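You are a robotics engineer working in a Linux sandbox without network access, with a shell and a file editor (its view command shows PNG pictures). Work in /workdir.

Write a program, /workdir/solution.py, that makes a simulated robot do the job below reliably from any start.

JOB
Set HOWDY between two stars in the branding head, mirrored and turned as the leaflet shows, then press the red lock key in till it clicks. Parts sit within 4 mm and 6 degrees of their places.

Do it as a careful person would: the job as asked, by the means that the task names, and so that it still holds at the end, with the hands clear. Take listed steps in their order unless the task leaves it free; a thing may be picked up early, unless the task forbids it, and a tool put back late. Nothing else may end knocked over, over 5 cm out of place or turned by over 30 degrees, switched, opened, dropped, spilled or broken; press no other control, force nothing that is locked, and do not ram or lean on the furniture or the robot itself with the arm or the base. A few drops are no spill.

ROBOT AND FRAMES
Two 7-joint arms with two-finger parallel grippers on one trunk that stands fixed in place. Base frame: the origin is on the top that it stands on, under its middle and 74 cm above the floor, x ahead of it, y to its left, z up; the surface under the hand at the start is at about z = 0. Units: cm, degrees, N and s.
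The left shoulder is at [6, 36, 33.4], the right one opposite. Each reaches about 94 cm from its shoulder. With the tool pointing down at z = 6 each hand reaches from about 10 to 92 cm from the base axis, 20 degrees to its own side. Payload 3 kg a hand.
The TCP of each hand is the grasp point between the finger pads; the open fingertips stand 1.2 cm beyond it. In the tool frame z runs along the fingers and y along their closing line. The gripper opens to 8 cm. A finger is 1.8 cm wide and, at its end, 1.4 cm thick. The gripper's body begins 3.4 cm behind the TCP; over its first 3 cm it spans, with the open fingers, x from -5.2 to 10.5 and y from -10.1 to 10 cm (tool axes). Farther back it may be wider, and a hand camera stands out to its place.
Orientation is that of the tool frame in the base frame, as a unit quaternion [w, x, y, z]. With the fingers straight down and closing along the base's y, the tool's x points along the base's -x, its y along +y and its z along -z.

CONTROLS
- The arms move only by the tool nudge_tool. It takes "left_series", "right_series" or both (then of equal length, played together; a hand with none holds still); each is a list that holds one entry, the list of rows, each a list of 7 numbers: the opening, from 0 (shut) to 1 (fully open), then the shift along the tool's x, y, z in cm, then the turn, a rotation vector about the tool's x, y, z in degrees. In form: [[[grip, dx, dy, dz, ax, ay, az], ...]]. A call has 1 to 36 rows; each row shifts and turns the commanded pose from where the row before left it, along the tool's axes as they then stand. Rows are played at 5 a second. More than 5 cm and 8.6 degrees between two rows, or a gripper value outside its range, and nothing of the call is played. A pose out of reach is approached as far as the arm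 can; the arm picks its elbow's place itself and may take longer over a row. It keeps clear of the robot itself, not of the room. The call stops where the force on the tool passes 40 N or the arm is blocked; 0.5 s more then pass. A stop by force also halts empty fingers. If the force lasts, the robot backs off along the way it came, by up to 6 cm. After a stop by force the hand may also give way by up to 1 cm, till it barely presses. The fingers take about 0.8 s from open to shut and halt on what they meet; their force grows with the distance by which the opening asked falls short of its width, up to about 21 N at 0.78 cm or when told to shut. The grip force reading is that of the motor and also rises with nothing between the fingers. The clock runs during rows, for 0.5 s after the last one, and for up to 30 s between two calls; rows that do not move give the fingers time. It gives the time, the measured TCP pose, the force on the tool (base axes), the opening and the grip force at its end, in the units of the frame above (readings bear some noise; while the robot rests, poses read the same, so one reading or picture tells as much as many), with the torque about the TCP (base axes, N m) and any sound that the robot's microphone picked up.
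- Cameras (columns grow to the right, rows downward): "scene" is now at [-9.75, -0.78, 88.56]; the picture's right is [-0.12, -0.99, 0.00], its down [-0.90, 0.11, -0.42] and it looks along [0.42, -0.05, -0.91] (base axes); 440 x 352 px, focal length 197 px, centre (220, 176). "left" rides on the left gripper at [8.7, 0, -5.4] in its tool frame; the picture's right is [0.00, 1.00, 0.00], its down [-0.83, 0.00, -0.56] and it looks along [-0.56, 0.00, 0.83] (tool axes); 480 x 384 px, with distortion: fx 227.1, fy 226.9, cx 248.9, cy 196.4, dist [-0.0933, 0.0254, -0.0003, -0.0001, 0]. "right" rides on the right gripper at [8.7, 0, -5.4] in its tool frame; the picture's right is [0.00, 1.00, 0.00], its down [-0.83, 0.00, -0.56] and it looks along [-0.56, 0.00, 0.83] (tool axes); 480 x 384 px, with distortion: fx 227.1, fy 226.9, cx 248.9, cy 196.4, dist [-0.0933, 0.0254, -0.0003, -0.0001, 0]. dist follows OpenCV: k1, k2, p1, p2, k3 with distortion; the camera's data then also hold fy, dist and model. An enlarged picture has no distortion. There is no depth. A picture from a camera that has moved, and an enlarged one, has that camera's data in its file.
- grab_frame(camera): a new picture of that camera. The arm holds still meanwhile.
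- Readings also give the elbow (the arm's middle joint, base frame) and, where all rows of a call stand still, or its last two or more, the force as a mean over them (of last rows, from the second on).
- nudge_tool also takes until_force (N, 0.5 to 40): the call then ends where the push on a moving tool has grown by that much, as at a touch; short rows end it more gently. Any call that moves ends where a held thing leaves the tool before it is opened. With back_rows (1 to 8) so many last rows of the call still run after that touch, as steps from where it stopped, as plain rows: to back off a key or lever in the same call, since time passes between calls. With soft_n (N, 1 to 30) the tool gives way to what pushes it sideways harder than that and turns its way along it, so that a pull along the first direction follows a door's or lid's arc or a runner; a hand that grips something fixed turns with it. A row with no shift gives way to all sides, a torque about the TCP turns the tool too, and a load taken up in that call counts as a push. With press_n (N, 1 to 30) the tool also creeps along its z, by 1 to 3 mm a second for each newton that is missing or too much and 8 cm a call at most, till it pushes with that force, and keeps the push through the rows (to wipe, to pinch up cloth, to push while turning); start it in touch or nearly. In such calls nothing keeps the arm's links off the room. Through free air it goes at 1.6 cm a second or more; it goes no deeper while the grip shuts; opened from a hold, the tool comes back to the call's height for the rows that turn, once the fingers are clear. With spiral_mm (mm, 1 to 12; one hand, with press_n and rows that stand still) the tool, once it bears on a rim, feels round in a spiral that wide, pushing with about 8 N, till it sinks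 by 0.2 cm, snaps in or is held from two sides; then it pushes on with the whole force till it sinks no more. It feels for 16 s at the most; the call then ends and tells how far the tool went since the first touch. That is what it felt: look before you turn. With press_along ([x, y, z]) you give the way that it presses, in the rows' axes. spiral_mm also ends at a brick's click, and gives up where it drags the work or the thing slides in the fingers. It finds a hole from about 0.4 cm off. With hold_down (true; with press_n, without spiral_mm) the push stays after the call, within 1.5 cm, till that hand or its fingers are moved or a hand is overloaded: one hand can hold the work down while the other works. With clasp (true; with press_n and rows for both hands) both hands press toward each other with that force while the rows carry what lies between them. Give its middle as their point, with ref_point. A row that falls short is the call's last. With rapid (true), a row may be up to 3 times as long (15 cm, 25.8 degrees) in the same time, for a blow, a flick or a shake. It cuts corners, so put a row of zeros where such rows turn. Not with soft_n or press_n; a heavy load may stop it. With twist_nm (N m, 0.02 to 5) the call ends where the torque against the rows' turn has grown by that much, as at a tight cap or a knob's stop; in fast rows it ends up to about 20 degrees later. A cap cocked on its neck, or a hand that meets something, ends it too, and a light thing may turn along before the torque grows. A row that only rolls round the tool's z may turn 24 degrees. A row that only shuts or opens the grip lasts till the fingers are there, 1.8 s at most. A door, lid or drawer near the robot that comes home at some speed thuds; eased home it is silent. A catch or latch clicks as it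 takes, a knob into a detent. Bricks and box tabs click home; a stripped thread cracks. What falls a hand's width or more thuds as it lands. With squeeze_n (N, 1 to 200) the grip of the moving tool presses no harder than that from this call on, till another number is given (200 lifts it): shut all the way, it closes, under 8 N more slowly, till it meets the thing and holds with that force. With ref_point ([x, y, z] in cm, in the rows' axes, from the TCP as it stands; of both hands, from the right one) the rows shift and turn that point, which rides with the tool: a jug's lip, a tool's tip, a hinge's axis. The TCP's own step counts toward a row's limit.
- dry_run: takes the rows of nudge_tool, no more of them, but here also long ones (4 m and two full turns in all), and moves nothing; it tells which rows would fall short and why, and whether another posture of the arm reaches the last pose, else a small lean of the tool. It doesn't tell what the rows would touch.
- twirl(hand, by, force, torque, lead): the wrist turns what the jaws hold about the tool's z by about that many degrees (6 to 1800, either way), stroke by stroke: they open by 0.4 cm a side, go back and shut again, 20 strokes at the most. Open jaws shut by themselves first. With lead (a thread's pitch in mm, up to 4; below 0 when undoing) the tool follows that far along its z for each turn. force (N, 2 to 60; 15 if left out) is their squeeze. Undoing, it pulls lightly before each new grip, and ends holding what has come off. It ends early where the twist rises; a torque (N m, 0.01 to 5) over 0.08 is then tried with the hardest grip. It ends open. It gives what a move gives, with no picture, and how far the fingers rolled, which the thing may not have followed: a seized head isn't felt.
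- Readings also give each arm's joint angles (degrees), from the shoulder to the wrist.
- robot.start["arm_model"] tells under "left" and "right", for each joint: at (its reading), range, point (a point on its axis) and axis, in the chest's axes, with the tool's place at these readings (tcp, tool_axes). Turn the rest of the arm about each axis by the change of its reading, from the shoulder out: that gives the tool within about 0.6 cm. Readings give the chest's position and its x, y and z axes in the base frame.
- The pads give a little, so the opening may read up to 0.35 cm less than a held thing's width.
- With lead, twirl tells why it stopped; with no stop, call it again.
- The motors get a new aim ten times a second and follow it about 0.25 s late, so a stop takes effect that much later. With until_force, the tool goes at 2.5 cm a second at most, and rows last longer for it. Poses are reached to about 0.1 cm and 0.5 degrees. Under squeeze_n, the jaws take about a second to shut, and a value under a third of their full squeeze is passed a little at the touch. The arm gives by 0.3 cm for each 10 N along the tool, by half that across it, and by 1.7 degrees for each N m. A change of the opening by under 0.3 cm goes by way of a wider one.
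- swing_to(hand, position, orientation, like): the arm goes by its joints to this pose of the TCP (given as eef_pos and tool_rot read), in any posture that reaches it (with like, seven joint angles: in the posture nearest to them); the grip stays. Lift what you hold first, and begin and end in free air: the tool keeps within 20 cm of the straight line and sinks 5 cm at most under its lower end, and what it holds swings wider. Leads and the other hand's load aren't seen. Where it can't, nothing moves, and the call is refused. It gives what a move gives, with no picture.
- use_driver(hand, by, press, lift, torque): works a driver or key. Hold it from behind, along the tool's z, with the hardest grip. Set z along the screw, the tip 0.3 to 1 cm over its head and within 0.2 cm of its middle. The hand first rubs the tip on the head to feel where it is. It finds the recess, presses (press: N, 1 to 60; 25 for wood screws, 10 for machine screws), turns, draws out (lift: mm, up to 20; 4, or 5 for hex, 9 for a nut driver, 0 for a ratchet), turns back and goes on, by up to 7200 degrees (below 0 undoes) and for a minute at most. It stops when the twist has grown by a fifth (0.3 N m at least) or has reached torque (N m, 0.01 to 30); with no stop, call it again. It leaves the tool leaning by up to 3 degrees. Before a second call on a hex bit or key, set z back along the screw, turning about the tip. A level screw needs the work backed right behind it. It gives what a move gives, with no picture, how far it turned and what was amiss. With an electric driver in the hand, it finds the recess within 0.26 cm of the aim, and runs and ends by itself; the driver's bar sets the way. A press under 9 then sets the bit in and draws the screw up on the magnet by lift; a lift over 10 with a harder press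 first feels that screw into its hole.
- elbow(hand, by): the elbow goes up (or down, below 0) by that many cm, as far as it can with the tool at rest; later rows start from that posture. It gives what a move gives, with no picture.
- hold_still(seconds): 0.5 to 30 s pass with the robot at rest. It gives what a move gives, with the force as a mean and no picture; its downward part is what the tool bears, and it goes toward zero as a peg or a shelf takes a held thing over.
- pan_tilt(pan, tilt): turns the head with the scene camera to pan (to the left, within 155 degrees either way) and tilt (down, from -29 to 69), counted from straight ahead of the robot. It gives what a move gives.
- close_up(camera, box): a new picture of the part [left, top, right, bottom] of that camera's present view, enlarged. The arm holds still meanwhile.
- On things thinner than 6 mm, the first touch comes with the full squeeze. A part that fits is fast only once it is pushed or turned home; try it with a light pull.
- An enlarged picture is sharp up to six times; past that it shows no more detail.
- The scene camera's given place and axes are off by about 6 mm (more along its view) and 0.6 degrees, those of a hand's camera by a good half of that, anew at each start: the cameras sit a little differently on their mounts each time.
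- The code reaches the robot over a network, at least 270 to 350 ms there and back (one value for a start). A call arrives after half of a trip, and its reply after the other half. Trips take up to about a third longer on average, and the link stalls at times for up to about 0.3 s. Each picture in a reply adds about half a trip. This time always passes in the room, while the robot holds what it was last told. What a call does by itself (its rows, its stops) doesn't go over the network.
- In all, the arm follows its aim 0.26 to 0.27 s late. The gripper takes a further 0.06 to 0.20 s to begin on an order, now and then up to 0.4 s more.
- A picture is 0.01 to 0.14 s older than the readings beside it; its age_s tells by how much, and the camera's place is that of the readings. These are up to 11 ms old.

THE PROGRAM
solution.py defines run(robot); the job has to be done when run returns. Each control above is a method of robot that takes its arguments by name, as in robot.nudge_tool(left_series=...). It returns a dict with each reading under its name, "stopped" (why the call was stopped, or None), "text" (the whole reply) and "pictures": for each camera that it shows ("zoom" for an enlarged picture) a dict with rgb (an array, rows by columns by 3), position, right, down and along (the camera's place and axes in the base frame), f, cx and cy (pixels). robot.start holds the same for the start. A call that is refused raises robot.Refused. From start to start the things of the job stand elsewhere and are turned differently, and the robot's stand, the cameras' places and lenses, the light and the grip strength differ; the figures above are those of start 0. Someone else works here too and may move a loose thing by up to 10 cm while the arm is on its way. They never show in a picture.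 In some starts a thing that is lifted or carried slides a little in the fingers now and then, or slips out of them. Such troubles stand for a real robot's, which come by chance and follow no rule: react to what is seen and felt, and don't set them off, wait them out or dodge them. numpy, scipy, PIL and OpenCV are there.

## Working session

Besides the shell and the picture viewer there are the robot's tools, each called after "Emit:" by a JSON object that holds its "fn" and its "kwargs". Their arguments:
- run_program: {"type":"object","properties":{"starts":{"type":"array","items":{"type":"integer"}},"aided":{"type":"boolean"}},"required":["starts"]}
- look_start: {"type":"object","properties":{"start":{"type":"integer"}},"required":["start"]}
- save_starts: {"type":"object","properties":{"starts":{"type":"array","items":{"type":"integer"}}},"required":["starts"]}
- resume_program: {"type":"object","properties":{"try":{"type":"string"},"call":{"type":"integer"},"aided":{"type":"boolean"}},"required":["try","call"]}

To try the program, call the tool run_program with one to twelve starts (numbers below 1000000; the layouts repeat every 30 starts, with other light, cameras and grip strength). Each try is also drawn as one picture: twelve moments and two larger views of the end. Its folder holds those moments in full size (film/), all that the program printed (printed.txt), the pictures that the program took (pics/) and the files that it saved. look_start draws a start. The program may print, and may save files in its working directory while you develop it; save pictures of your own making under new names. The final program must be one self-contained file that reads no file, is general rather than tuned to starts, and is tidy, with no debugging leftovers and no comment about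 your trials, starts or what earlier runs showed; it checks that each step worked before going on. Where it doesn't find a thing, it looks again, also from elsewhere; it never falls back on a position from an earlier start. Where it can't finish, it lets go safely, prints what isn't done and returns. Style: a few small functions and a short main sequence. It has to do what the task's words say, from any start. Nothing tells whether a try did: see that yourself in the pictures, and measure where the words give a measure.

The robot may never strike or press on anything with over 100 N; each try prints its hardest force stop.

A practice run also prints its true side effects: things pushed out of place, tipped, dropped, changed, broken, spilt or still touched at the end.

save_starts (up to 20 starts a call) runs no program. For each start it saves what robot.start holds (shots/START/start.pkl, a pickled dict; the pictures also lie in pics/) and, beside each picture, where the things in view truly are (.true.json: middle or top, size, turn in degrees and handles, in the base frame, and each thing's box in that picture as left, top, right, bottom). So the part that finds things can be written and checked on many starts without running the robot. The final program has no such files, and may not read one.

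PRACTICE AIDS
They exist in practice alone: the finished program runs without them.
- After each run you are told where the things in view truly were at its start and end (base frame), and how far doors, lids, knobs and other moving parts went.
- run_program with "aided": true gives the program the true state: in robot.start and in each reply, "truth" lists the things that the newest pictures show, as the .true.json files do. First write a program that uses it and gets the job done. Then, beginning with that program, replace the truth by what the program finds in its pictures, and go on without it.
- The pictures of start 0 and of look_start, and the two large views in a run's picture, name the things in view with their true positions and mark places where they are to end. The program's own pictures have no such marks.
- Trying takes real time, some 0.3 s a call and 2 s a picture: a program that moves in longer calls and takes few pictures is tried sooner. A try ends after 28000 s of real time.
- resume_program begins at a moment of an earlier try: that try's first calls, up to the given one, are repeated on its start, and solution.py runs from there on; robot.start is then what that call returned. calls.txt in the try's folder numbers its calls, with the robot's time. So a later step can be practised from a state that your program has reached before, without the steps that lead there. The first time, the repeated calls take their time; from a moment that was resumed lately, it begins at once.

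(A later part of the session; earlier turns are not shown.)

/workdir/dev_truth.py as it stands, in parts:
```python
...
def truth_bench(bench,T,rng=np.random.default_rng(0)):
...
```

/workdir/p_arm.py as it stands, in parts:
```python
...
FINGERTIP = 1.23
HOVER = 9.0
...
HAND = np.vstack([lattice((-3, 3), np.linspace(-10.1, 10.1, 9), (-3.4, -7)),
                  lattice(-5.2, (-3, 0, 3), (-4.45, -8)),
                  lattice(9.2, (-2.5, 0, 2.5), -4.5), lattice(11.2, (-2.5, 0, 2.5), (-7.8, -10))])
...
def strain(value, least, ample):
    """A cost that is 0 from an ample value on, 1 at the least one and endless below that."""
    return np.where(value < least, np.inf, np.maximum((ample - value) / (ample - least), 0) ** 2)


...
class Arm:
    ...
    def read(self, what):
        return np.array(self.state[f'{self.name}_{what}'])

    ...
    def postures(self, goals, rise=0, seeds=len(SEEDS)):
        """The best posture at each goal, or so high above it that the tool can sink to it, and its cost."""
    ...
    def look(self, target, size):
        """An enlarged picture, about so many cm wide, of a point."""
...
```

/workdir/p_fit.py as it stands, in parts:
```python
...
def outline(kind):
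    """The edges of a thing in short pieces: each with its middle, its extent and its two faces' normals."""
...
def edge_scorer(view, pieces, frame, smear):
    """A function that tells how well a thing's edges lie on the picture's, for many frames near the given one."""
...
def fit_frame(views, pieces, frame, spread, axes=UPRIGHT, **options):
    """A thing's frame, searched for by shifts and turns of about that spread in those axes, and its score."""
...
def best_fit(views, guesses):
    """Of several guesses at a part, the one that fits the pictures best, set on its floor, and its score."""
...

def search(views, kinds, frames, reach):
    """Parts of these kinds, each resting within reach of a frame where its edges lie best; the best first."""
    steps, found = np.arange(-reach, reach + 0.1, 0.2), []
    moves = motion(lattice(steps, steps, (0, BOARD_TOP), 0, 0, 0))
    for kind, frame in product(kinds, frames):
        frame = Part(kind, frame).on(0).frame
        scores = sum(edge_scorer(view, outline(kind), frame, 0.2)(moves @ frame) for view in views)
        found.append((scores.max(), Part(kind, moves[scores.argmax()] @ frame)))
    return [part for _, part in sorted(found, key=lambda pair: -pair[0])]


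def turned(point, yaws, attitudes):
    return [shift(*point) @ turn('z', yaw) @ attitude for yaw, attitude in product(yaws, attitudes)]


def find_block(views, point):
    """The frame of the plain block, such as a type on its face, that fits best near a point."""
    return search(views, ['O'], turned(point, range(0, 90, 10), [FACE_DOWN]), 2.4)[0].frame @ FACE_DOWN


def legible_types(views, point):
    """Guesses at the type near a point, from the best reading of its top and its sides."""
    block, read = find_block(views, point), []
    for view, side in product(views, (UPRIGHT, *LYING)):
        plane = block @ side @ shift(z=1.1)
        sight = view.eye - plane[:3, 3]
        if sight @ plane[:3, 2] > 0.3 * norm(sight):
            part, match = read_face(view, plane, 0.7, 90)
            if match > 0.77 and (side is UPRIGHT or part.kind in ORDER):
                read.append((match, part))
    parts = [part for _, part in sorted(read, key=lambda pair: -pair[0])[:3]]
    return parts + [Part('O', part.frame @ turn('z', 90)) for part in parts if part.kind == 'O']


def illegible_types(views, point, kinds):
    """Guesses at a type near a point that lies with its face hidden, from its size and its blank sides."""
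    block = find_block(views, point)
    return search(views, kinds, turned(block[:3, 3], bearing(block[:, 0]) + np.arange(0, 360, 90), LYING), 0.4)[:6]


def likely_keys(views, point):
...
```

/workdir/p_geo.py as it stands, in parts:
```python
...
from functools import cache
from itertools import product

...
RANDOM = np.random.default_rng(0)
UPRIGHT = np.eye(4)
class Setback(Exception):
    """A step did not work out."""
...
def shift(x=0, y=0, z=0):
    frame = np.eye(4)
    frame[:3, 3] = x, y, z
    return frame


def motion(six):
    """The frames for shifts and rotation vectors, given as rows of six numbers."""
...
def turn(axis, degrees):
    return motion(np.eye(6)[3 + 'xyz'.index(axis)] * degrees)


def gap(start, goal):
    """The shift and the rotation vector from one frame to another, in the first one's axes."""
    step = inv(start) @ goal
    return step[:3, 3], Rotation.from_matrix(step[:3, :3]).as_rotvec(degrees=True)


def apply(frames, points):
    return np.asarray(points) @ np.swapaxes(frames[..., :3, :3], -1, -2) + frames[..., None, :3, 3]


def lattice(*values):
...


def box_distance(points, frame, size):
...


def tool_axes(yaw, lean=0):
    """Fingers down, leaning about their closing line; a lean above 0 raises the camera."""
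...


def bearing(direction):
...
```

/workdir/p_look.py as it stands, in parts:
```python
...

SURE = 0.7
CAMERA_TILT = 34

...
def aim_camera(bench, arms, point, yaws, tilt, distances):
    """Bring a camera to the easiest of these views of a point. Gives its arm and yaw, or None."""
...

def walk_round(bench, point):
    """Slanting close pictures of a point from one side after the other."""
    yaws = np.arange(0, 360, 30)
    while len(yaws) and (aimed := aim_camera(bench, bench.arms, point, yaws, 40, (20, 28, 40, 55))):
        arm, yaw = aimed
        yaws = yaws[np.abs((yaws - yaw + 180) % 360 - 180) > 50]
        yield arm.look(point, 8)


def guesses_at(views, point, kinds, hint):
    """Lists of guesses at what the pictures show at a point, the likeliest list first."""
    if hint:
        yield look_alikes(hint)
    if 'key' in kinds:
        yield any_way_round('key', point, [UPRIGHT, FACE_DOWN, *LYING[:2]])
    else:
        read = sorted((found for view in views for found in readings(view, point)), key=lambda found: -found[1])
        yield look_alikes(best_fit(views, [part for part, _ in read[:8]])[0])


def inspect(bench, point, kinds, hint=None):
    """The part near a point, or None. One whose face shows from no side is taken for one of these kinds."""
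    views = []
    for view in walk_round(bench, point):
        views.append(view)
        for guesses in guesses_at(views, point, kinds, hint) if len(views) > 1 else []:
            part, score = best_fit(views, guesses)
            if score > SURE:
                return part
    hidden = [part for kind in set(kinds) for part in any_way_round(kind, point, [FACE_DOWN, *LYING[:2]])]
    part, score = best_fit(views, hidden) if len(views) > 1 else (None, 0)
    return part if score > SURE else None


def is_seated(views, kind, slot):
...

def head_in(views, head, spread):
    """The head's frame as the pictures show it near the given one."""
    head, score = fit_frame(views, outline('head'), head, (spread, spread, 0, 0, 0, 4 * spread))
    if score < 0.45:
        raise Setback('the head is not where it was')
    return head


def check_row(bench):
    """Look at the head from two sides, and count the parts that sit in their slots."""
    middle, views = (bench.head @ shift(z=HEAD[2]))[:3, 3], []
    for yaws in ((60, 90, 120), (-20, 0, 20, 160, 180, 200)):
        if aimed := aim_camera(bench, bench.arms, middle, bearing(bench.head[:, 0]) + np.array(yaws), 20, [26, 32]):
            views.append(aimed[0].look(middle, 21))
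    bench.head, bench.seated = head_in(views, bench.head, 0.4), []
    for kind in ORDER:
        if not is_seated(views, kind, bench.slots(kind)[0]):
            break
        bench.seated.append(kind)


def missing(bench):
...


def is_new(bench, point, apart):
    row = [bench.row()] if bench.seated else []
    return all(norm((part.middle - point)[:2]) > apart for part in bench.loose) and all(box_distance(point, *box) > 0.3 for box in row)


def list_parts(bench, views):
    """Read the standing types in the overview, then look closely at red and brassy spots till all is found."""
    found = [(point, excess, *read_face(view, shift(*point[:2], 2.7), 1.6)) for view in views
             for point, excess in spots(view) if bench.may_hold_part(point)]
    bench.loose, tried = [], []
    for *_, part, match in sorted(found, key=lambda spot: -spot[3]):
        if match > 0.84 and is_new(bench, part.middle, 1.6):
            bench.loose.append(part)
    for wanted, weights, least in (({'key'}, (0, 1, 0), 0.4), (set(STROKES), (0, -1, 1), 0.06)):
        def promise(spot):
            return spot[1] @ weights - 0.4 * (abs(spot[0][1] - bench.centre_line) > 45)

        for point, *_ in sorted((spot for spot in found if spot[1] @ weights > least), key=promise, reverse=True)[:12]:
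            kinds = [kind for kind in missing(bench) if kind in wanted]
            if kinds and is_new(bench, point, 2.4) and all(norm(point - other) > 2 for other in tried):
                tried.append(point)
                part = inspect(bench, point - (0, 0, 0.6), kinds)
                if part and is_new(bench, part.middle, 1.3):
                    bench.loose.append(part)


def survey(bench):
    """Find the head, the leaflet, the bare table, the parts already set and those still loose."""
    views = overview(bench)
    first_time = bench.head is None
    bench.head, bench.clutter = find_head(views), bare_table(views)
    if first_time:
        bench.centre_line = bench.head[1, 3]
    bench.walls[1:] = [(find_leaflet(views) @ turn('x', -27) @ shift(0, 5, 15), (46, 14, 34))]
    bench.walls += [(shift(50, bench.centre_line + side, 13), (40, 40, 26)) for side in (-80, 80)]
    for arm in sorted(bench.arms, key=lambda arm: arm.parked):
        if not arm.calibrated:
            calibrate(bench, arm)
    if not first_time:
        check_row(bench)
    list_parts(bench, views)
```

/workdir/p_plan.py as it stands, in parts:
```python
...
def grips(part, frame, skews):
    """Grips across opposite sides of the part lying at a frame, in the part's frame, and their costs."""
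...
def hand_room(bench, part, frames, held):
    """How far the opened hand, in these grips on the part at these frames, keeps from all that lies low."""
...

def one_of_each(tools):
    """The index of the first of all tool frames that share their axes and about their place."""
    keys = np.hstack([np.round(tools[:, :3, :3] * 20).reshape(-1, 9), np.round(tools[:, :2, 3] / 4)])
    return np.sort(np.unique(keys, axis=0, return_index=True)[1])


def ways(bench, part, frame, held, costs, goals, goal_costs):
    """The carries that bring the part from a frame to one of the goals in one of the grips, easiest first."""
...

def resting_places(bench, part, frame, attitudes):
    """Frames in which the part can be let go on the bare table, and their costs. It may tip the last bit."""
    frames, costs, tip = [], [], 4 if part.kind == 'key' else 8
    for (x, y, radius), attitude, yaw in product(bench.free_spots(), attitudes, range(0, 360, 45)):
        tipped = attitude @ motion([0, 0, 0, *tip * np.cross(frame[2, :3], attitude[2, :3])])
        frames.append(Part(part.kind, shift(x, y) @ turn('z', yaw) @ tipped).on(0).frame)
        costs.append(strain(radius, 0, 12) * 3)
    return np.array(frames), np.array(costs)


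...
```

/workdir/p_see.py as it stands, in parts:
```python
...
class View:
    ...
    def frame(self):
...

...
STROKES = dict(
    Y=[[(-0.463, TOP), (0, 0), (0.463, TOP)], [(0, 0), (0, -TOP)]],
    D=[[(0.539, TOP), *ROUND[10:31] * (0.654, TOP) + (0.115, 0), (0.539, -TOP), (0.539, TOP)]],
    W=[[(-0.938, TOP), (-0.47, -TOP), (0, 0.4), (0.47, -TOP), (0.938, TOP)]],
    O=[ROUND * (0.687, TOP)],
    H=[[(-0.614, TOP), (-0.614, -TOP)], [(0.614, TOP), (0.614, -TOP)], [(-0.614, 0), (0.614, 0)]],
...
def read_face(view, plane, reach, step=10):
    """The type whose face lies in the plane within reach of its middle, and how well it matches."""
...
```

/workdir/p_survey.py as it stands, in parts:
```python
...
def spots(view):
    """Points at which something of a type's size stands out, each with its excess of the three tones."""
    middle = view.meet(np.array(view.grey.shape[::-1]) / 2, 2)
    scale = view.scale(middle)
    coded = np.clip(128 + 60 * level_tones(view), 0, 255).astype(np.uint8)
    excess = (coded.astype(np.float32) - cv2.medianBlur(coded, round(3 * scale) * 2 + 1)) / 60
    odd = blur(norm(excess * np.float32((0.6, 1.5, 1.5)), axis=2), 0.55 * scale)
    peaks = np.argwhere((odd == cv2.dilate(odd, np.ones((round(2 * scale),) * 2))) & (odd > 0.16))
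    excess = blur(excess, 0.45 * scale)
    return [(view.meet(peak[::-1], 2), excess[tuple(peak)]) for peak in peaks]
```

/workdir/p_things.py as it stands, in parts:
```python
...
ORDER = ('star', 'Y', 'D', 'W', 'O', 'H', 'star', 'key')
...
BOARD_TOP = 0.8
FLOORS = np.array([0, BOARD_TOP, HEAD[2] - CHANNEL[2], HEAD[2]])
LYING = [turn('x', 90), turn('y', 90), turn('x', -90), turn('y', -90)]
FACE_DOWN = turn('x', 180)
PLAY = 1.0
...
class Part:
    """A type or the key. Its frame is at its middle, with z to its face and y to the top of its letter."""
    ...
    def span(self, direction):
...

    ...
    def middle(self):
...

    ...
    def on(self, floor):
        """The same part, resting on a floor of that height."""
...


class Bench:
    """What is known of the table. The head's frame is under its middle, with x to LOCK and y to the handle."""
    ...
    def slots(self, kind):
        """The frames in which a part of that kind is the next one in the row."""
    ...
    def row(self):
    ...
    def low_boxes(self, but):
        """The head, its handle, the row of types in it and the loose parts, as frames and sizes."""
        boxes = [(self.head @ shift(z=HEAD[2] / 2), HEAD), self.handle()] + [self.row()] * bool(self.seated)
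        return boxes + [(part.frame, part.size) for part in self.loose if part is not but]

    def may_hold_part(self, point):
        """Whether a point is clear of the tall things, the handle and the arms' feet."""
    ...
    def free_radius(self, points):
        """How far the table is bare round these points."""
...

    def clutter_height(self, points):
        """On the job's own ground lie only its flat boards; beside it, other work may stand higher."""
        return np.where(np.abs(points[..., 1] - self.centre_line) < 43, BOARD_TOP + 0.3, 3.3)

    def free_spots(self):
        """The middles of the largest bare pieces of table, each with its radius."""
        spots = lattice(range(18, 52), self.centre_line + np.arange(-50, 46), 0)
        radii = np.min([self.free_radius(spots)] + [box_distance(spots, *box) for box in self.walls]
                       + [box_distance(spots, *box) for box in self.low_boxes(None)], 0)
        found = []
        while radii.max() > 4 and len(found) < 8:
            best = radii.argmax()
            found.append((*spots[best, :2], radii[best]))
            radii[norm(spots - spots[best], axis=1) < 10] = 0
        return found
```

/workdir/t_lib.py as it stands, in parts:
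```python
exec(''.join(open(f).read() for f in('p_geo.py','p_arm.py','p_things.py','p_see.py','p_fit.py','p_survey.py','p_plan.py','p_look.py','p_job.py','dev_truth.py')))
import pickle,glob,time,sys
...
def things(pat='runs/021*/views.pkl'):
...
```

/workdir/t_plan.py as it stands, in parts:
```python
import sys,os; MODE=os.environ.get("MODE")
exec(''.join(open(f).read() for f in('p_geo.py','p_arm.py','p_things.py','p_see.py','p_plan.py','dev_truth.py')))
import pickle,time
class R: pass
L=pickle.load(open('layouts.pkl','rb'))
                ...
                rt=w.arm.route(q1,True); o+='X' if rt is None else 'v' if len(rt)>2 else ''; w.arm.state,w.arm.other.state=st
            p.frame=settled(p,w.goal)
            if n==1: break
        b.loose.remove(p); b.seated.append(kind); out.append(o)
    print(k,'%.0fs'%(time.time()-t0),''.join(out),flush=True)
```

```bash
cd /workdir && cat dev_truth.py && cat > t_x.py <<'E'
exec(open('t_plan.py').read().split('for k in')[0])
np.set_printoptions(precision=2,suppress=True,linewidth=170)
k=28; r=R(); r.start=pickle.load(open(f'shots/{k}/start.pkl','rb')); b=Bench(r); truth_bench(b,L[k])
for t in L[k] if isinstance(L[k],list) else [L[k]]: print(t)
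p=[p for p in b.loose if p.kind=='star' and p.middle[1]<-20][0]; print(p.frame, b.free_spots())
for carries,att in ((2,[UPRIGHT]),(3,LYING)):
    same=carries==3
    held,costs=grips(p,p.frame,(0,20,-20,40,-40) if same else [0]); goals,gc=resting_places(b,p,p.frame,att)
    hr=hand_room(b,p,p.frame,held); c=costs+strain(hr,.12,.4); print(carries,len(held),np.isfinite(c).sum(),len(goals))
    for arm in b.arms:
        q,sc=arm.postures(p.frame@held[np.isfinite(c)],HOVER); print(arm.name,np.sort(sc+c[np.isfinite(c)])[:8])
    t0=time.time(); W=ways(b,p,p.frame,held,costs,goals,gc); print(len(W),[round(w.cost,1) for w in W[:10]],time.time()-t0)
E
OMP_NUM_THREADS=1 python3 t_x.py
```

```text
# ---- dev only
np.set_printoptions(precision=2,suppress=True,linewidth=170)
def kind_of(t):
    n=t['name']
    return 'star' if n=='star type' else 'key' if n=='lock key' else n[7].upper() if n.endswith(' type') else None
def truth_bench(bench,T,rng=np.random.default_rng(0)):
    m=np.ones(MAP_SHAPE,'u1'); m[[0,-1]]=0; m[:,[0,-1]]=0; bench.loose=[]
    for t in T:
        F=shift(*t['centre'][:2])@turn('z',t['yaw']); k=kind_of(t)
        c=(apply(F,np.array([(1,1,0),(1,-1,0),(-1,-1,0),(-1,1,0)])*t['size']/2)[:,:2]-MAP_CORNER)*MAP_SCALE
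        if t['name']=='branding head': bench.head=F@shift(0,-7.6)
        cv2.fillPoly(m,[np.round(c[:,::-1]).astype('i4')],0)
        if 'leaflet' in t['name']: bench.walls.append((F@shift(0,-9.65)@turn('x',-27)@shift(0,5,15),(46,14,34)))
        if k:
            p=Part(k,shift(z=t['centre'][2])@F)
            if t['tilt']:
                h=t['foot_top_z'][1]-t['foot_top_z'][0]
                p.frame=p.frame@(turn('x',90*rng.choice([-1,1])) if abs(h-2)<0.04 else turn('y',90*rng.choice([-1,1])))
                p.frame[2,3]=p.span(p.frame[2,:3])/2
            bench.loose.append(p)
    bench.centre_line=bench.head[1,3]
    for s in(-1,1): cv2.circle(m,(int((36*s+66)*4),12),40,0,-1)
    bench.clutter=cv2.distanceTransform(m,cv2.DIST_L2,5)/MAP_SCALE
    bench.walls+=[(shift(50,bench.head[1,3]+s,13),(40,40,26)) for s in(-80,80)]
def yaw_of(f): return bearing(f[:,0])
{'name': 'branding head', 'centre': [39.6, 3.0, 1.3], 'size': [18.0, 20.8, 2.7], 'yaw': -90.0, 'tilt': 0, 'foot_top_z': [-0.1, 2.7]}
{'name': 'letter w type', 'centre': [41.3, -30.2, 1.2], 'size': [2.4, 2.0, 2.3], 'yaw': 162.0, 'tilt': 0, 'foot_top_z': [0.0, 2.3]}
{'name': 'lock key', 'centre': [37.9, -11.8, 1.7], 'size': [1.4, 2.0, 3.4], 'yaw': -107.0, 'tilt': 0, 'foot_top_z': [0.0, 3.4]}
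{'name': 'gold wheel bead', 'centre': [31.0, 53.5, 1.5], 'size': [1.8, 1.8, 1.0], 'yaw': -90.0, 'tilt': 0, 'foot_top_z': [1.0, 2.0]}
{'name': 'orange barrel bead', 'centre': [31.0, 59.0, 2.0], 'size': [1.7, 1.7, 2.0], 'yaw': -90.0, 'tilt': 0, 'foot_top_z': [1.0, 3.0]}
{'name': 'bead board', 'centre': [34.0, 59.0, 0.8], 'size': [17.0, 12.0, 1.6], 'yaw': -90.0, 'tilt': 0, 'foot_top_z': [0.0, 1.6]}
{'name': 'pink cube bead', 'centre': [31.0, 64.5, 1.8], 'size': [1.6, 1.6, 1.6], 'yaw': -90.0, 'tilt': 0, 'foot_top_z': [1.0, 2.6]}
{'name': 'sample hat pin', 'centre': [51.5, 70.5, 11.5], 'size': [11.0, 6.0, 23.0], 'yaw': -90.0, 'tilt': 0, 'foot_top_z': [0.0, 23.0]}
{'name': 'type board', 'centre': [33.7, 24.3, 0.4], 'size': [17.0, 15.0, 0.8], 'yaw': -87.0, 'tilt': 0, 'foot_top_z': [0.0, 0.8]}
{'name': 'red round bead', 'centre': [37.0, 56.2, 1.9], 'size': [2.0, 2.0, 1.8], 'yaw': -90.0, 'tilt': 0, 'foot_top_z': [1.0, 2.8]}
{'name': 'teal barrel bead', 'centre': [37.0, 61.8, 2.0], 'size': [1.7, 1.7, 2.0], 'yaw': -90.0, 'tilt': 0, 'foot_top_z': [1.0, 3.0]}
{'name': 'letter a type', 'centre': [37.0, 29.7, 2.0], 'size': [2.0, 2.0, 2.3], 'yaw': -87.0, 'tilt': 0, 'foot_top_z': [0.8, 3.1]}
{'name': 'star type', 'centre': [28.4, 13.1, 1.1], 'size': [2.2, 2.0, 2.3], 'yaw': 104.0, 'tilt': 90, 'foot_top_z': [0.0, 2.2]}
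{'name': 'letter l type', 'centre': [30.1, 24.2, 2.0], 'size': [1.2, 2.0, 2.3], 'yaw': -87.0, 'tilt': 0, 'foot_top_z': [0.8, 3.1]}
{'name': 'howdy hat brand leaflet', 'centre': [65.3, 9.5, 13.3], 'size': [42.0, 19.3, 26.5], 'yaw': -87.0, 'tilt': 0, 'foot_top_z': [0.0, 26.5]}
{'name': 'letter d type', 'centre': [45.4, 22.2, 1.2], 'size': [1.6, 2.0, 2.3], 'yaw': -96.0, 'tilt': 0, 'foot_top_z': [0.0, 2.3]}
{'name': 'letter h type', 'centre': [43.3, 16.1, 1.2], 'size': [1.8, 2.0, 2.3], 'yaw': 70.0, 'tilt': 0, 'foot_top_z': [0.0, 2.3]}
{'name': 'letter e type', 'centre': [37.5, 19.3, 2.0], 'size': [1.3, 2.0, 2.3], 'yaw': -87.0, 'tilt': 0, 'foot_top_z': [0.8, 3.1]}
{'name': 'letter o type', 'centre': [24.5, -7.7, 1.2], 'size': [1.9, 2.0, 2.3], 'yaw': -173.0, 'tilt': 0, 'foot_top_z': [0.0, 2.3]}
{'name': 'type board', 'centre': [24.5, -21.5, 0.4], 'size': [17.0, 15.0, 0.8], 'yaw': -77.0, 'tilt': 0, 'foot_top_z': [0.0, 0.8]}
{'name': 'star type', 'centre': [15.9, -29.5, 1.1], 'size': [2.2, 2.0, 2.3], 'yaw': -22.0, 'tilt': 90, 'foot_top_z': [0.0, 2.2]}
{'name': 'letter y type', 'centre': [17.9, -22.2, 2.0], 'size': [1.4, 2.0, 2.3], 'yaw': 135.0, 'tilt': 0, 'foot_top_z': [0.8, 3.1]}
[[  0.     0.37   0.93  15.9 ]
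 [ -0.     0.93  -0.37 -29.5 ]
 [ -1.     0.     0.     1.08]
 [  0.     0.     0.     1.  ]] [(np.float64(32.0), np.float64(-43.0), np.float64(14.0)), (np.float64(46.0), np.float64(-44.0), np.float64(13.0)), (np.float64(50.0), np.float64(44.0), np.float64(11.75)), (np.float64(18.0), np.float64(3.9999999999999982), np.float64(11.25)), (np.float64(22.0), np.float64(-47.0), np.float64(10.18759822845459)), (np.float64(46.0), np.float64(-20.0), np.float64(10.03759765625)), (np.float64(51.0), np.float64(-35.0), np.float64(9.336823463439941)), (np.float64(24.0), np.float64(42.0), np.float64(9.28759765625))]
2 224 157 64
left [inf inf inf inf inf inf inf inf]
right [inf inf inf inf inf inf inf inf]
0 [] 0.37249326705932617
3 1116 794 256
left [8.76 8.77 8.86 8.9   inf  inf  inf  inf]
right [inf inf inf inf inf inf inf inf]
1 [np.float64(9.4)] 20.222973585128784
```

```bash
cd /workdir && python3 - <<'E'
s=open('p_plan.py').read()
i=s.index('def one_of_each'); j=s.index('def resting_places')
s=s[:i]+'''def one_of_each(tools, costs):
    """The index of the cheapest of all tool frames that share their axes and about their place, cheapest first."""
    order = np.argsort(costs)[:np.isfinite(costs).sum()]
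    keys = np.hstack([np.round(tools[:, :3, :3] * 20).reshape(-1, 9), np.round(tools[:, :2, 3] / 4)])
    return order[np.sort(np.unique(keys[order], axis=0, return_index=True)[1])]


def ways(bench, arm, part, held, costs, goals, goal_costs, most):
    """The carries, each cheaper than the most, by which an arm brings the part to one of the goals."""
    starts, start_costs = arm.postures(part.frame @ held, HOVER)
    tools, costs = goals[:, None] @ held, goal_costs[:, None] + costs + start_costs + 0.4 * arm.parked
    to, by = np.nonzero((tools[..., 2, 2] < STEEP) & (costs < most))
    if not len(to):
        return []
    costs = costs[to, by] + hand_strain(bench, part, goals[to], held[by])
    best = one_of_each(tools[to, by], costs)[:150]
    if not len(best):
        return []
    to, by = to[best], by[best]
    ends, end_costs = arm.postures(tools[to, by], HOVER, 3 if len(best) < 50 else 1)
    found = map(Way, costs[best] + end_costs, [arm] * len(best), held[by], goals[to], starts[by], ends)
    return [way for way in found if way.cost < most]


'''+s[j:]
open('p_plan.py','w').write(s)
E
grep -n "low_boxes\|hand_room\|settled\|resting_places\|grips(" p_*.py
```

```text
p_job.py:96:            part.frame = settled(part, way.goal)
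p_plan.py:26:def grips(part, frame, skews):
p_plan.py:42:def hand_room(bench, part, frames, held):
p_plan.py:51:    gaps += [box_distance(points, *box) for box in bench.low_boxes(part)]
p_plan.py:79:def resting_places(bench, part, frame, attitudes):
p_plan.py:89:def settled(part, frame):
p_plan.py:98:        held, costs = grips(part, frame, [0])
p_plan.py:105:        held, costs = grips(part, frame, (0, 20, -20, 40, -40) if same else [0])
p_plan.py:106:        goals, goal_costs = resting_places(bench, part, frame, attitude)
p_plan.py:111:            if carries == 1 or plan(bench, part, settled(part, way.goal), carries - 1, limit):
p_things.py:68:    def low_boxes(self, but):
p_things.py:91:                       + [box_distance(spots, *box) for box in self.low_boxes(None)], 0)
```

```bash
cd /workdir && cat > p_plan.py <<'E'


# ---------------------------------------------------------------- planning

PAD = lattice(np.linspace(-0.8, 0.8, 7), 0, np.linspace(-0.4, 1.15, 7))
LEANS = (0, 12, -12, 25, -25, -32, 38, -38, 44, 50, 56)


@dataclass
class Way:
    """One carry: the arm, the tool's frame in the part's, the part's goal, the postures above both ends."""
    cost: float
    arm: Arm
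    grip: np.ndarray
    goal: np.ndarray
    above_start: np.ndarray
    above_goal: np.ndarray


def fingers(opening):
    """Points on the edges of both fingers, in the tool's frame."""
    one = np.vstack([lattice((-0.9, 0, 0.9), (0, 0.7, 1.4), (FINGERTIP, 0)), lattice((-1, 1), 2.7, -2)])
    one[:, 1] += opening / 2
    return np.vstack([one, one * (1, -1, 1)])


def grips(part, skews):
    """Grips across the part, square to its sides or skew by these angles, in its frame, and their costs."""
    found, frame = [], part.frame
    for axis, skew, flip in product(np.argsort(np.abs(frame[2, :3]))[:2], skews, (0, 180)):
        yaw = np.degrees(np.arctan2(-frame[0, axis], frame[1, axis]))
        level = inv(frame) @ shift(*part.middle) @ turn('z', yaw + flip + skew)
        aside = max(0.4, part.span(level[:3, 0]) / 2 - 0.8)
        for lean, offset, depth in product(LEANS, (0, aside, -aside), (1.05, 1.5)):
            tip = shift(offset, 0, part.height / 2 - depth + 0.9 * abs(np.sin(np.radians(lean))))
            grip = level @ tip @ tool_axes(0, lean) @ shift(z=-FINGERTIP)
            cover = np.mean(box_distance(apply(grip, PAD) * (1, 1, 1.07), UPRIGHT, part.size) < 0)
            if cover > 0.3:
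                found.append((abs(lean) / 50 + abs(skew) / 10 + abs(offset) / 4 + 1 - cover, grip))
    return np.array([grip for _, grip in found]), np.array([cost for cost, _ in found])


def crowding(bench, part, frames, held):
    """A cost for how near the opened hand, in these grips on the part at these frames, comes to things."""
    tools = frames @ held
    tips = apply(tools, np.array([fingers(part.span(grip[:3, 1]) + PLAY) for grip in held]))
    body = apply(tools, HAND)
    under = frames[..., 2, 3] - part.span(frames[..., 2, :3]) / 2
    gaps = [tips[..., 2] - np.reshape(under, (-1, 1)), body[..., 2] - 0.2,
            np.maximum(bench.free_radius(body) - 1, body[..., 2] - bench.clutter_height(body))]
    gaps += [box_distance(np.hstack([tips, body]), *box) for box in bench.low_boxes()]
    return strain(np.hstack(gaps).min(1), 0.12, 0.4)


def one_of_each(tools, costs):
    """Of all tool frames that share their axes and about their place the cheapest one, by rising cost."""
    order = np.argsort(costs)[:np.isfinite(costs).sum()]
    keys = np.hstack([np.round(tools[:, :3, :3] * 20).reshape(-1, 9), np.round(tools[:, :2, 3] / 4)])
    return order[np.sort(np.unique(keys[order], axis=0, return_index=True)[1])]


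def ways(bench, arm, part, held, costs, goals, goal_costs, limit):
    """The carries, within a limit of cost, by which an arm brings the part to a goal in one of the grips."""
    starts, start_costs = arm.postures(part.frame @ held, HOVER)
    tools, costs = goals[:, None] @ held, goal_costs[:, None] + costs + start_costs + 0.4 * arm.parked
    to, by = np.nonzero((tools[..., 2, 2] < -0.55) & (costs < limit))
    if not len(to):
        return []
    costs = costs[to, by] + crowding(bench, part, goals[to], held[by])
    best = one_of_each(tools[to, by], costs)[:150]
    to, by = to[best], by[best]
    ends, end_costs = arm.postures(tools[to, by], HOVER, 3 if len(best) < 50 else 1)
    found = map(Way, costs[best] + end_costs, repeat(arm), held[by], goals[to], starts[by], ends)
    return [way for way in found if way.cost < limit]


def resting_places(bench, part, attitudes):
    """Frames in which the part can be let go on the bare table, and their costs. It may tip the last bit."""
    frames, costs, tip = [], [], 4 if part.kind == 'key' else 8
    for (x, y, radius), attitude, yaw in product(bench.free_spots(), attitudes, range(0, 360, 45)):
        tipped = attitude @ motion([0, 0, 0, *tip * np.cross(part.frame[2, :3], attitude[2, :3])])
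        frames.append(Part(part.kind, shift(x, y) @ turn('z', yaw) @ tipped).on(0).frame)
        costs.append(3 * strain(radius, 0, 12))
    return np.reshape(frames, (-1, 4, 4)), np.array(costs)


def settled(kind, frame):
    """A part as it comes to rest when it is let go on the table at a frame."""
    up = frame[2, :3]
    return Part(kind, frame @ motion([0, 0, 0, *np.degrees(np.cross(np.round(up), up))])).on(0)


def plan(bench, part, carries, limit):
    """The first of so many carries that end in the part's slot and keep within a limit of cost, or None."""
    if carries == 1:
        held, costs = grips(part, [0])
        costs[(np.abs(held[:, 1, 1]) < 0.9) | (held[:, 2, 2] > -0.88)] = np.inf
        goals = bench.slots(part.kind)
        goal_costs, most = np.zeros(len(goals)), limit
    else:
        attitudes = [UPRIGHT] if carries == 2 else LYING
        only_moved = abs(part.frame[2, 2] - attitudes[0][2, 2]) < 0.5
        held, costs = grips(part, (0, 20, -20, 40, -40) if only_moved else [0])
        (goals, goal_costs), most = resting_places(bench, part, attitudes), limit + 1.5
    costs += crowding(bench, part, part.frame, held)
    held, costs, tried = held[costs < most], costs[costs < most], set()
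    found = [way for arm in bench.arms for way in ways(bench, arm, part, held, costs, goals, goal_costs, most)]
    for way in sorted(found, key=lambda way: way.cost):
        if len(tried) < 10 and way.goal.tobytes() not in tried:
            tried.add(way.goal.tobytes())
            if carries == 1 or plan(bench, settled(part.kind, way.goal), carries - 1, limit):
                return way
    return None


def next_carry(bench, part):
    """The next carry toward the slot, and whether it is the last. Easy carries go before few carries."""
    fewest = 2 - round(part.frame[2, 2])
    for limit, carries in product((3.5, 5, 8, np.inf), range(fewest, min(fewest + 2, 4))):
        if way := plan(bench, part, carries, limit):
            return way, carries == 1
    raise Setback(f'the {part.kind} is out of reach')
E
python3 - <<'E'
s=open('p_things.py').read()
s=s.replace("def low_boxes(self, but):","def low_boxes(self):").replace(" for part in self.loose if part is not but]"," for part in self.loose]").replace("self.low_boxes(None)","self.low_boxes()")
open('p_things.py','w').write(s)
s=open('p_geo.py').read().replace("from itertools import product","from itertools import product, repeat"); open('p_geo.py','w').write(s)
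s=open('t_plan.py').read()
s=s.replace("o=kind+","b.loose.remove(p); o=kind+").replace("p.frame=settled(p,w.goal)","p=settled(p.kind,w.goal)").replace("b.loose.remove(p); b.seated","b.seated")
open('t_plan.py','w').write(s)
E
export OMP_NUM_THREADS=1; python3 t_plan.py 28 16 26 > o_0.txt 2>&1 & python3 t_plan.py 15 3 6 9 > o_1.txt 2>&1; wait; cat o_0.txt o_1.txt
```

```text
28 35s star*:r2.4/-32 vr2.5/25 vY:l1.5/-12 vr1.4 D:r1.5 vW:r1.3/12 O:l1.7/12 H:r1.1 star*:~l9.2/-25 vvvl2.0/-32 vvvl1.3 vkey:r1.0 
16 25s star:l6.1/50@ vvvl2.4/12 vY:r1.7 D:r1.3 vvvr1.9/12 vvW:r1.7/12 O:r1.7 H:r1.2 vstar:r1.4 vkey:l0.9 
26 27s star:r2.0/-12 vY:r1.5 D*:l0.8 vl3.3/50 vvvl2.5 vW:r1.7/12 O:l1.6/12 H:r4.1/-32 vvvl1.5 vstar:r1.1 key:l1.2 
15 38s star:r4.1/44 vvl2.7/25 Y:r2.8 D*:l0.6 l2.1/-32 l2.5/12 W:r2.3 vO:l1.9/12 vH:r1.9 vstar:r3.0/12 key:l1.0 
3 50s star:r1.9/-25 vvvr1.3 vvY:l0.8 vr2.1 vvD:l3.4/50 vvr1.7 W:r2.0/12 O:r1.9/-12 H:r1.5 star:l4.0/56 vvl1.9/12 vkey:l1.4 
6 19s star:l0.9 vY:l1.7/-12 vl1.5 vD:r1.8 vW:l1.6 vO:l1.5/12 H:r1.7 star:r3.9/-25 vvvr1.4 vkey:l1.2 
9 42s star:r1.0 vY:l2.3 vD:r2.4/50 vvr1.5 vvW:l2.3 vO*:l0.6 vr2.4/-32 vvvr1.7 vH:l1.1 star:l3.6/-25 vvvl1.1 vkey:l1.3 
```

```bash
cd /workdir && python3 - <<'E'
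s=open('p_fit.py').read()
i=s.index('def search(')
s=s[:i]+'''def search(views, kinds, frames, reach):
    """Parts of these kinds, each resting within reach of a frame where its edges lie best; the best first."""
    steps, found = np.arange(-reach, reach + 0.1, 0.2), []
    moves = motion(lattice(steps, steps, FLOORS, 0, 0, 0))
    for kind, frame in product(kinds, frames):
        frame = Part(kind, frame).on(0).frame
        scores = sum(edge_scorer(view, outline(kind), frame, 0.2)(moves @ frame) for view in views)
        found.append((scores.max(), Part(kind, moves[scores.argmax()] @ frame)))
    return [part for _, part in sorted(found, key=lambda pair: -pair[0])]


def turned(point, yaws, attitudes):
    return [shift(*point) @ turn('z', yaw) @ attitude for yaw, attitude in product(yaws, attitudes)]


def find_block(views, point, reach):
    """The frame of the plain block, such as a type on its face, that fits best near a point."""
    return search(views, ['O'], turned(point, range(0, 90, 10), [FACE_DOWN]), reach)[0].frame @ FACE_DOWN


def legible_types(views, point, reach):
    """Guesses at the type near a point, from the best readings of its top and its sides."""
    block, read = find_block(views, point, reach), []
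    for view, side in product(views, (UPRIGHT, *LYING)):
        plane = block @ side @ shift(z=1.1)
        sight = view.eye - plane[:3, 3]
        if sight @ plane[:3, 2] > 0.3 * norm(sight):
            part, match = read_face(view, plane, 0.7, 90)
            if match > 0.77 and (side is UPRIGHT or part.kind in ORDER):
                read.append((match, part))
    parts = [part for _, part in sorted(read, key=lambda pair: -pair[0])[:3]]
    return parts + [Part('O', part.frame @ turn('z', 90)) for part in parts if part.kind == 'O']


def illegible_types(views, point, reach, kinds):
    """Guesses at a type near a point that lies with its face hidden, from its size and its blank sides."""
    block = find_block(views, point, reach)
    yaws = bearing(block[:, 0]) + np.arange(0, 360, 90)
    return search(views, sorted(set(kinds)), turned(block[:3, 3], yaws, LYING), 0.4)[:6]


def likely_keys(views, point, reach):
    return search(views, ['key'], turned(point, range(0, 180, 12), [UPRIGHT, FACE_DOWN, *LYING]), reach)[:6]
'''
open('p_fit.py','w').write(s)

s=open('p_look.py').read()
i=s.index('def walk_round'); j=s.index('def head_in')
s=s[:i]+'''def walk_round(bench, point):
    """Slanting close pictures of a point from one side after the other."""
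    yaws = np.arange(0, 360, 15) + RANDOM.uniform(0, 15)
    while len(yaws) and (aimed := aim_camera(bench, bench.arms, point, yaws, 48, (24, 30, 40, 55))):
        arm, yaw = aimed
        yaws = yaws[np.abs((yaws - yaw + 180) % 360 - 180) > 40]
        yield arm.look(point, 9)


def inspect(bench, point, reach, kinds):
    """The part within reach of a point, or None. One whose face is hidden is taken for one of the kinds."""
    views, part, score = [], None, 0
    guess = likely_keys if 'key' in kinds else legible_types
    for view in walk_round(bench, point):
        views.append(view)
        if len(views) > 1 and (guesses := guess(views, point, reach)):
            part, score = best_fit(views, guesses)
            if score > SURE:
                break
    if len(views) > 1 and score < LIKELY and 'key' not in kinds:
        part, score = best_fit(views, illegible_types(views, point, reach, kinds))
    return part if score > LIKELY else None


def is_seated(views, kind, slot, within):
    """Whether the pictures show the top of such a part in that slot."""
    top = outline(kind)[outline(kind)[:, 0, 2] > 0.9]
    fits = [fit_frame(views, top, slot @ shift(x), (0.15, 0.1, 0.15, 0, 0, 2), slot) for x in (0, -0.5, 0.5)]
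    frame, score = max(fits, key=lambda found: found[1])
    way, twist = gap(slot, frame)
    return score > 0.5 and norm(way[:2]) < within and abs(way[2]) < 0.5 and norm(twist) < 5


'''+s[j:]
s=s.replace("SURE = 0.7\n","SURE, LIKELY = 0.72, 0.6\n")
s=s.replace("bench.slots(kind)[0]):","bench.slots(kind)[0], 0.45):")
i=s.index('def is_new'); j=s.index('def survey')
s=s[:i]+'''def is_new(bench, point, apart):
    """Whether a point is apart from the known loose parts and not in the row."""
    in_row = bench.seated and box_distance(point, *bench.row()) < 0.3
    return not in_row and all(norm((part.middle - point)[:2]) > apart for part in bench.loose)


def list_parts(bench, views):
    """Read the standing types in the overview, then look closely at red and brassy spots till all is found."""
    found = [spot for view in views for spot in spots(view) if bench.may_hold_part(spot[0])]
    read = [read_face(view, shift(*point[:2], 2.7), 1.6) for point, _, view in found]
    bench.loose, tried = [], []
    for part, match in sorted(read, key=lambda pair: -pair[1]):
        if match > 0.84 and is_new(bench, part.middle, 1.6):
            bench.loose.append(part)
    for wanted, colour, least in ((['key'], (0, 1, 0), 0.4), (STROKES, (0, -1, 1), 0.06)):
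        ranked = sorted((not bench.is_own_ground(point), -excess @ colour, *point[:2])
                        for point, excess, _ in found if excess @ colour > least)
        for point in np.array([(x, y, 1.4) for *_, x, y in ranked[:16]]):
            kinds = [kind for kind in missing(bench) if kind in wanted]
            if kinds and is_new(bench, point, 2.4) and all(norm(point - other) > 2 for other in tried):
                tried.append(point)
                part = inspect(bench, point, 2.2, kinds)
                if part and is_new(bench, part.middle, 1.3):
                    bench.loose.append(part)


'''+s[j:]
open('p_look.py','w').write(s)

s=open('p_survey.py').read()
s=s.replace("each with its excess of the three tones.","each with its excess of the three tones and the view.").replace("excess[tuple(peak)]) for peak","excess[tuple(peak)], view) for peak")
open('p_survey.py','w').write(s)

s=open('p_things.py').read()
i=s.index('    def clutter_height'); j=s.index('    def free_spots')
s=s[:i]+'''    def is_own_ground(self, points):
        return np.abs(points[..., 1] - self.centre_line) < 44

    def clutter_height(self, points):
        """On the job's own ground lie only its flat boards; beside it, other work may stand higher."""
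        return np.where(self.is_own_ground(points), BOARD_TOP + 0.3, 3.3)

'''+s[j:]
open('p_things.py','w').write(s)
E
python3 - <<'E'
import pickle,numpy as np
L=pickle.load(open('/workdir/layouts.pkl','rb'))
lo=[];ot=[]
for k in range(30):
    T=L[k]; h=[t for t in T if t['name']=='branding head'][0]; y=h['centre'][1]-7.6*np.cos(np.radians(h['yaw']))
    own=[t['centre'][1]-y for t in T if t['name'].endswith('type') or t['name']=='lock key']
    oth=[(t['name'],round(t['centre'][1]-y,1),t['size'],t['yaw']) for t in T if not(t['name'].endswith('type') or t['name'] in('lock key','branding head','type board') or 'leaflet' in t['name'])]
    oth.sort(key=lambda o:abs(o[1]))
    print(k,'%.1f %.1f'%(min(own),max(own)),oth[:2])
E
```

```text
0 -18.9 26.0 [('gold wheel bead', np.float64(50.5), [1.8, 1.8, 1.0], -90.0), ('red round bead', np.float64(53.2), [2.0, 2.0, 1.8], -90.0)]
1 -36.6 25.8 [('gold wheel bead', np.float64(49.8), [1.8, 1.8, 1.0], -90.0), ('red round bead', np.float64(52.5), [2.0, 2.0, 1.8], -90.0)]
2 -24.7 41.3 [('gold wheel bead', np.float64(59.7), [1.8, 1.8, 1.0], -90.0), ('red round bead', np.float64(62.4), [2.0, 2.0, 1.8], -90.0)]
3 -28.5 33.0 [('red round bead', np.float64(56.0), [2.0, 2.0, 1.8], -90.0), ('bead board', np.float64(58.8), [17.0, 12.0, 1.6], -90.0)]
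4 -31.7 35.0 [('gold wheel bead', np.float64(52.0), [1.8, 1.8, 1.0], -90.0), ('red round bead', np.float64(54.7), [2.0, 2.0, 1.8], -90.0)]
5 -37.1 25.1 [('gold wheel bead', np.float64(47.9), [1.8, 1.8, 1.0], -90.0), ('red round bead', np.float64(50.6), [2.0, 2.0, 1.8], -90.0)]
6 -20.0 34.2 [('gold wheel bead', np.float64(49.7), [1.8, 1.8, 1.0], -90.0), ('red round bead', np.float64(52.4), [2.0, 2.0, 1.8], -90.0)]
7 -36.0 37.9 [('gold wheel bead', np.float64(51.6), [1.8, 1.8, 1.0], -90.0), ('red round bead', np.float64(54.3), [2.0, 2.0, 1.8], -90.0)]
8 -22.9 34.2 [('gold wheel bead', np.float64(57.9), [1.8, 1.8, 1.0], -90.0), ('red round bead', np.float64(60.6), [2.0, 2.0, 1.8], -90.0)]
9 -32.9 26.1 [('gold wheel bead', np.float64(48.9), [1.8, 1.8, 1.0], -90.0), ('red round bead', np.float64(51.6), [2.0, 2.0, 1.8], -90.0)]
10 -29.6 36.2 [('gold wheel bead', np.float64(50.5), [1.8, 1.8, 1.0], -90.0), ('red round bead', np.float64(53.2), [2.0, 2.0, 1.8], -90.0)]
11 -31.8 27.8 [('gold wheel bead', np.float64(50.6), [1.8, 1.8, 1.0], -90.0), ('red round bead', np.float64(53.3), [2.0, 2.0, 1.8], -90.0)]
12 -32.6 39.5 [('gold wheel bead', np.float64(52.7), [1.8, 1.8, 1.0], -90.0), ('red round bead', np.float64(55.4), [2.0, 2.0, 1.8], -90.0)]
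13 -35.4 29.2 [('gold wheel bead', np.float64(52.0), [1.8, 1.8, 1.0], -90.0), ('red round bead', np.float64(54.7), [2.0, 2.0, 1.8], -90.0)]
14 -20.8 25.6 [('gold wheel bead', np.float64(48.0), [1.8, 1.8, 1.0], -90.0), ('red round bead', np.float64(50.7), [2.0, 2.0, 1.8], -90.0)]
15 -34.3 27.5 [('gold wheel bead', np.float64(47.3), [1.8, 1.8, 1.0], -90.0), ('red round bead', np.float64(50.0), [2.0, 2.0, 1.8], -90.0)]
16 -23.2 35.9 [('gold wheel bead', np.float64(50.5), [1.8, 1.8, 1.0], -90.0), ('red round bead', np.float64(53.2), [2.0, 2.0, 1.8], -90.0)]
17 -30.9 39.7 [('gold wheel bead', np.float64(53.0), [1.8, 1.8, 1.0], -90.0), ('red round bead', np.float64(55.7), [2.0, 2.0, 1.8], -90.0)]
18 -29.4 29.8 [('gold wheel bead', np.float64(52.6), [1.8, 1.8, 1.0], -90.0), ('red round bead', np.float64(55.3), [2.0, 2.0, 1.8], -90.0)]
19 -38.9 28.9 [('gold wheel bead', np.float64(49.3), [1.8, 1.8, 1.0], -90.0), ('red round bead', np.float64(52.0), [2.0, 2.0, 1.8], -90.0)]
20 -31.4 28.3 [('gold wheel bead', np.float64(49.7), [1.8, 1.8, 1.0], -90.0), ('red round bead', np.float64(52.4), [2.0, 2.0, 1.8], -90.0)]
21 -36.2 25.6 [('gold wheel bead', np.float64(48.4), [1.8, 1.8, 1.0], -90.0), ('red round bead', np.float64(51.1), [2.0, 2.0, 1.8], -90.0)]
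22 -25.8 26.9 [('gold wheel bead', np.float64(49.7), [1.8, 1.8, 1.0], -90.0), ('red round bead', np.float64(52.4), [2.0, 2.0, 1.8], -90.0)]
23 -36.6 34.4 [('gold wheel bead', np.float64(47.9), [1.8, 1.8, 1.0], -90.0), ('red round bead', np.float64(50.6), [2.0, 2.0, 1.8], -90.0)]
24 -31.9 26.9 [('gold wheel bead', np.float64(50.0), [1.8, 1.8, 1.0], -90.0), ('red round bead', np.float64(52.7), [2.0, 2.0, 1.8], -90.0)]
25 -26.8 30.6 [('gold wheel bead', np.float64(50.5), [1.8, 1.8, 1.0], -90.0), ('red round bead', np.float64(53.2), [2.0, 2.0, 1.8], -90.0)]
26 -26.0 28.7 [('gold wheel bead', np.float64(49.0), [1.8, 1.8, 1.0], -90.0), ('red round bead', np.float64(51.7), [2.0, 2.0, 1.8], -90.0)]
27 -39.6 28.2 [('gold wheel bead', np.float64(47.9), [1.8, 1.8, 1.0], -90.0), ('red round bead', np.float64(50.6), [2.0, 2.0, 1.8], -90.0)]
28 -33.2 26.7 [('gold wheel bead', np.float64(50.5), [1.8, 1.8, 1.0], -90.0), ('red round bead', np.float64(53.2), [2.0, 2.0, 1.8], -90.0)]
29 -20.6 30.9 [('gold wheel bead', np.float64(52.3), [1.8, 1.8, 1.0], -90.0), ('red round bead', np.float64(55.0), [2.0, 2.0, 1.8], -90.0)]
```

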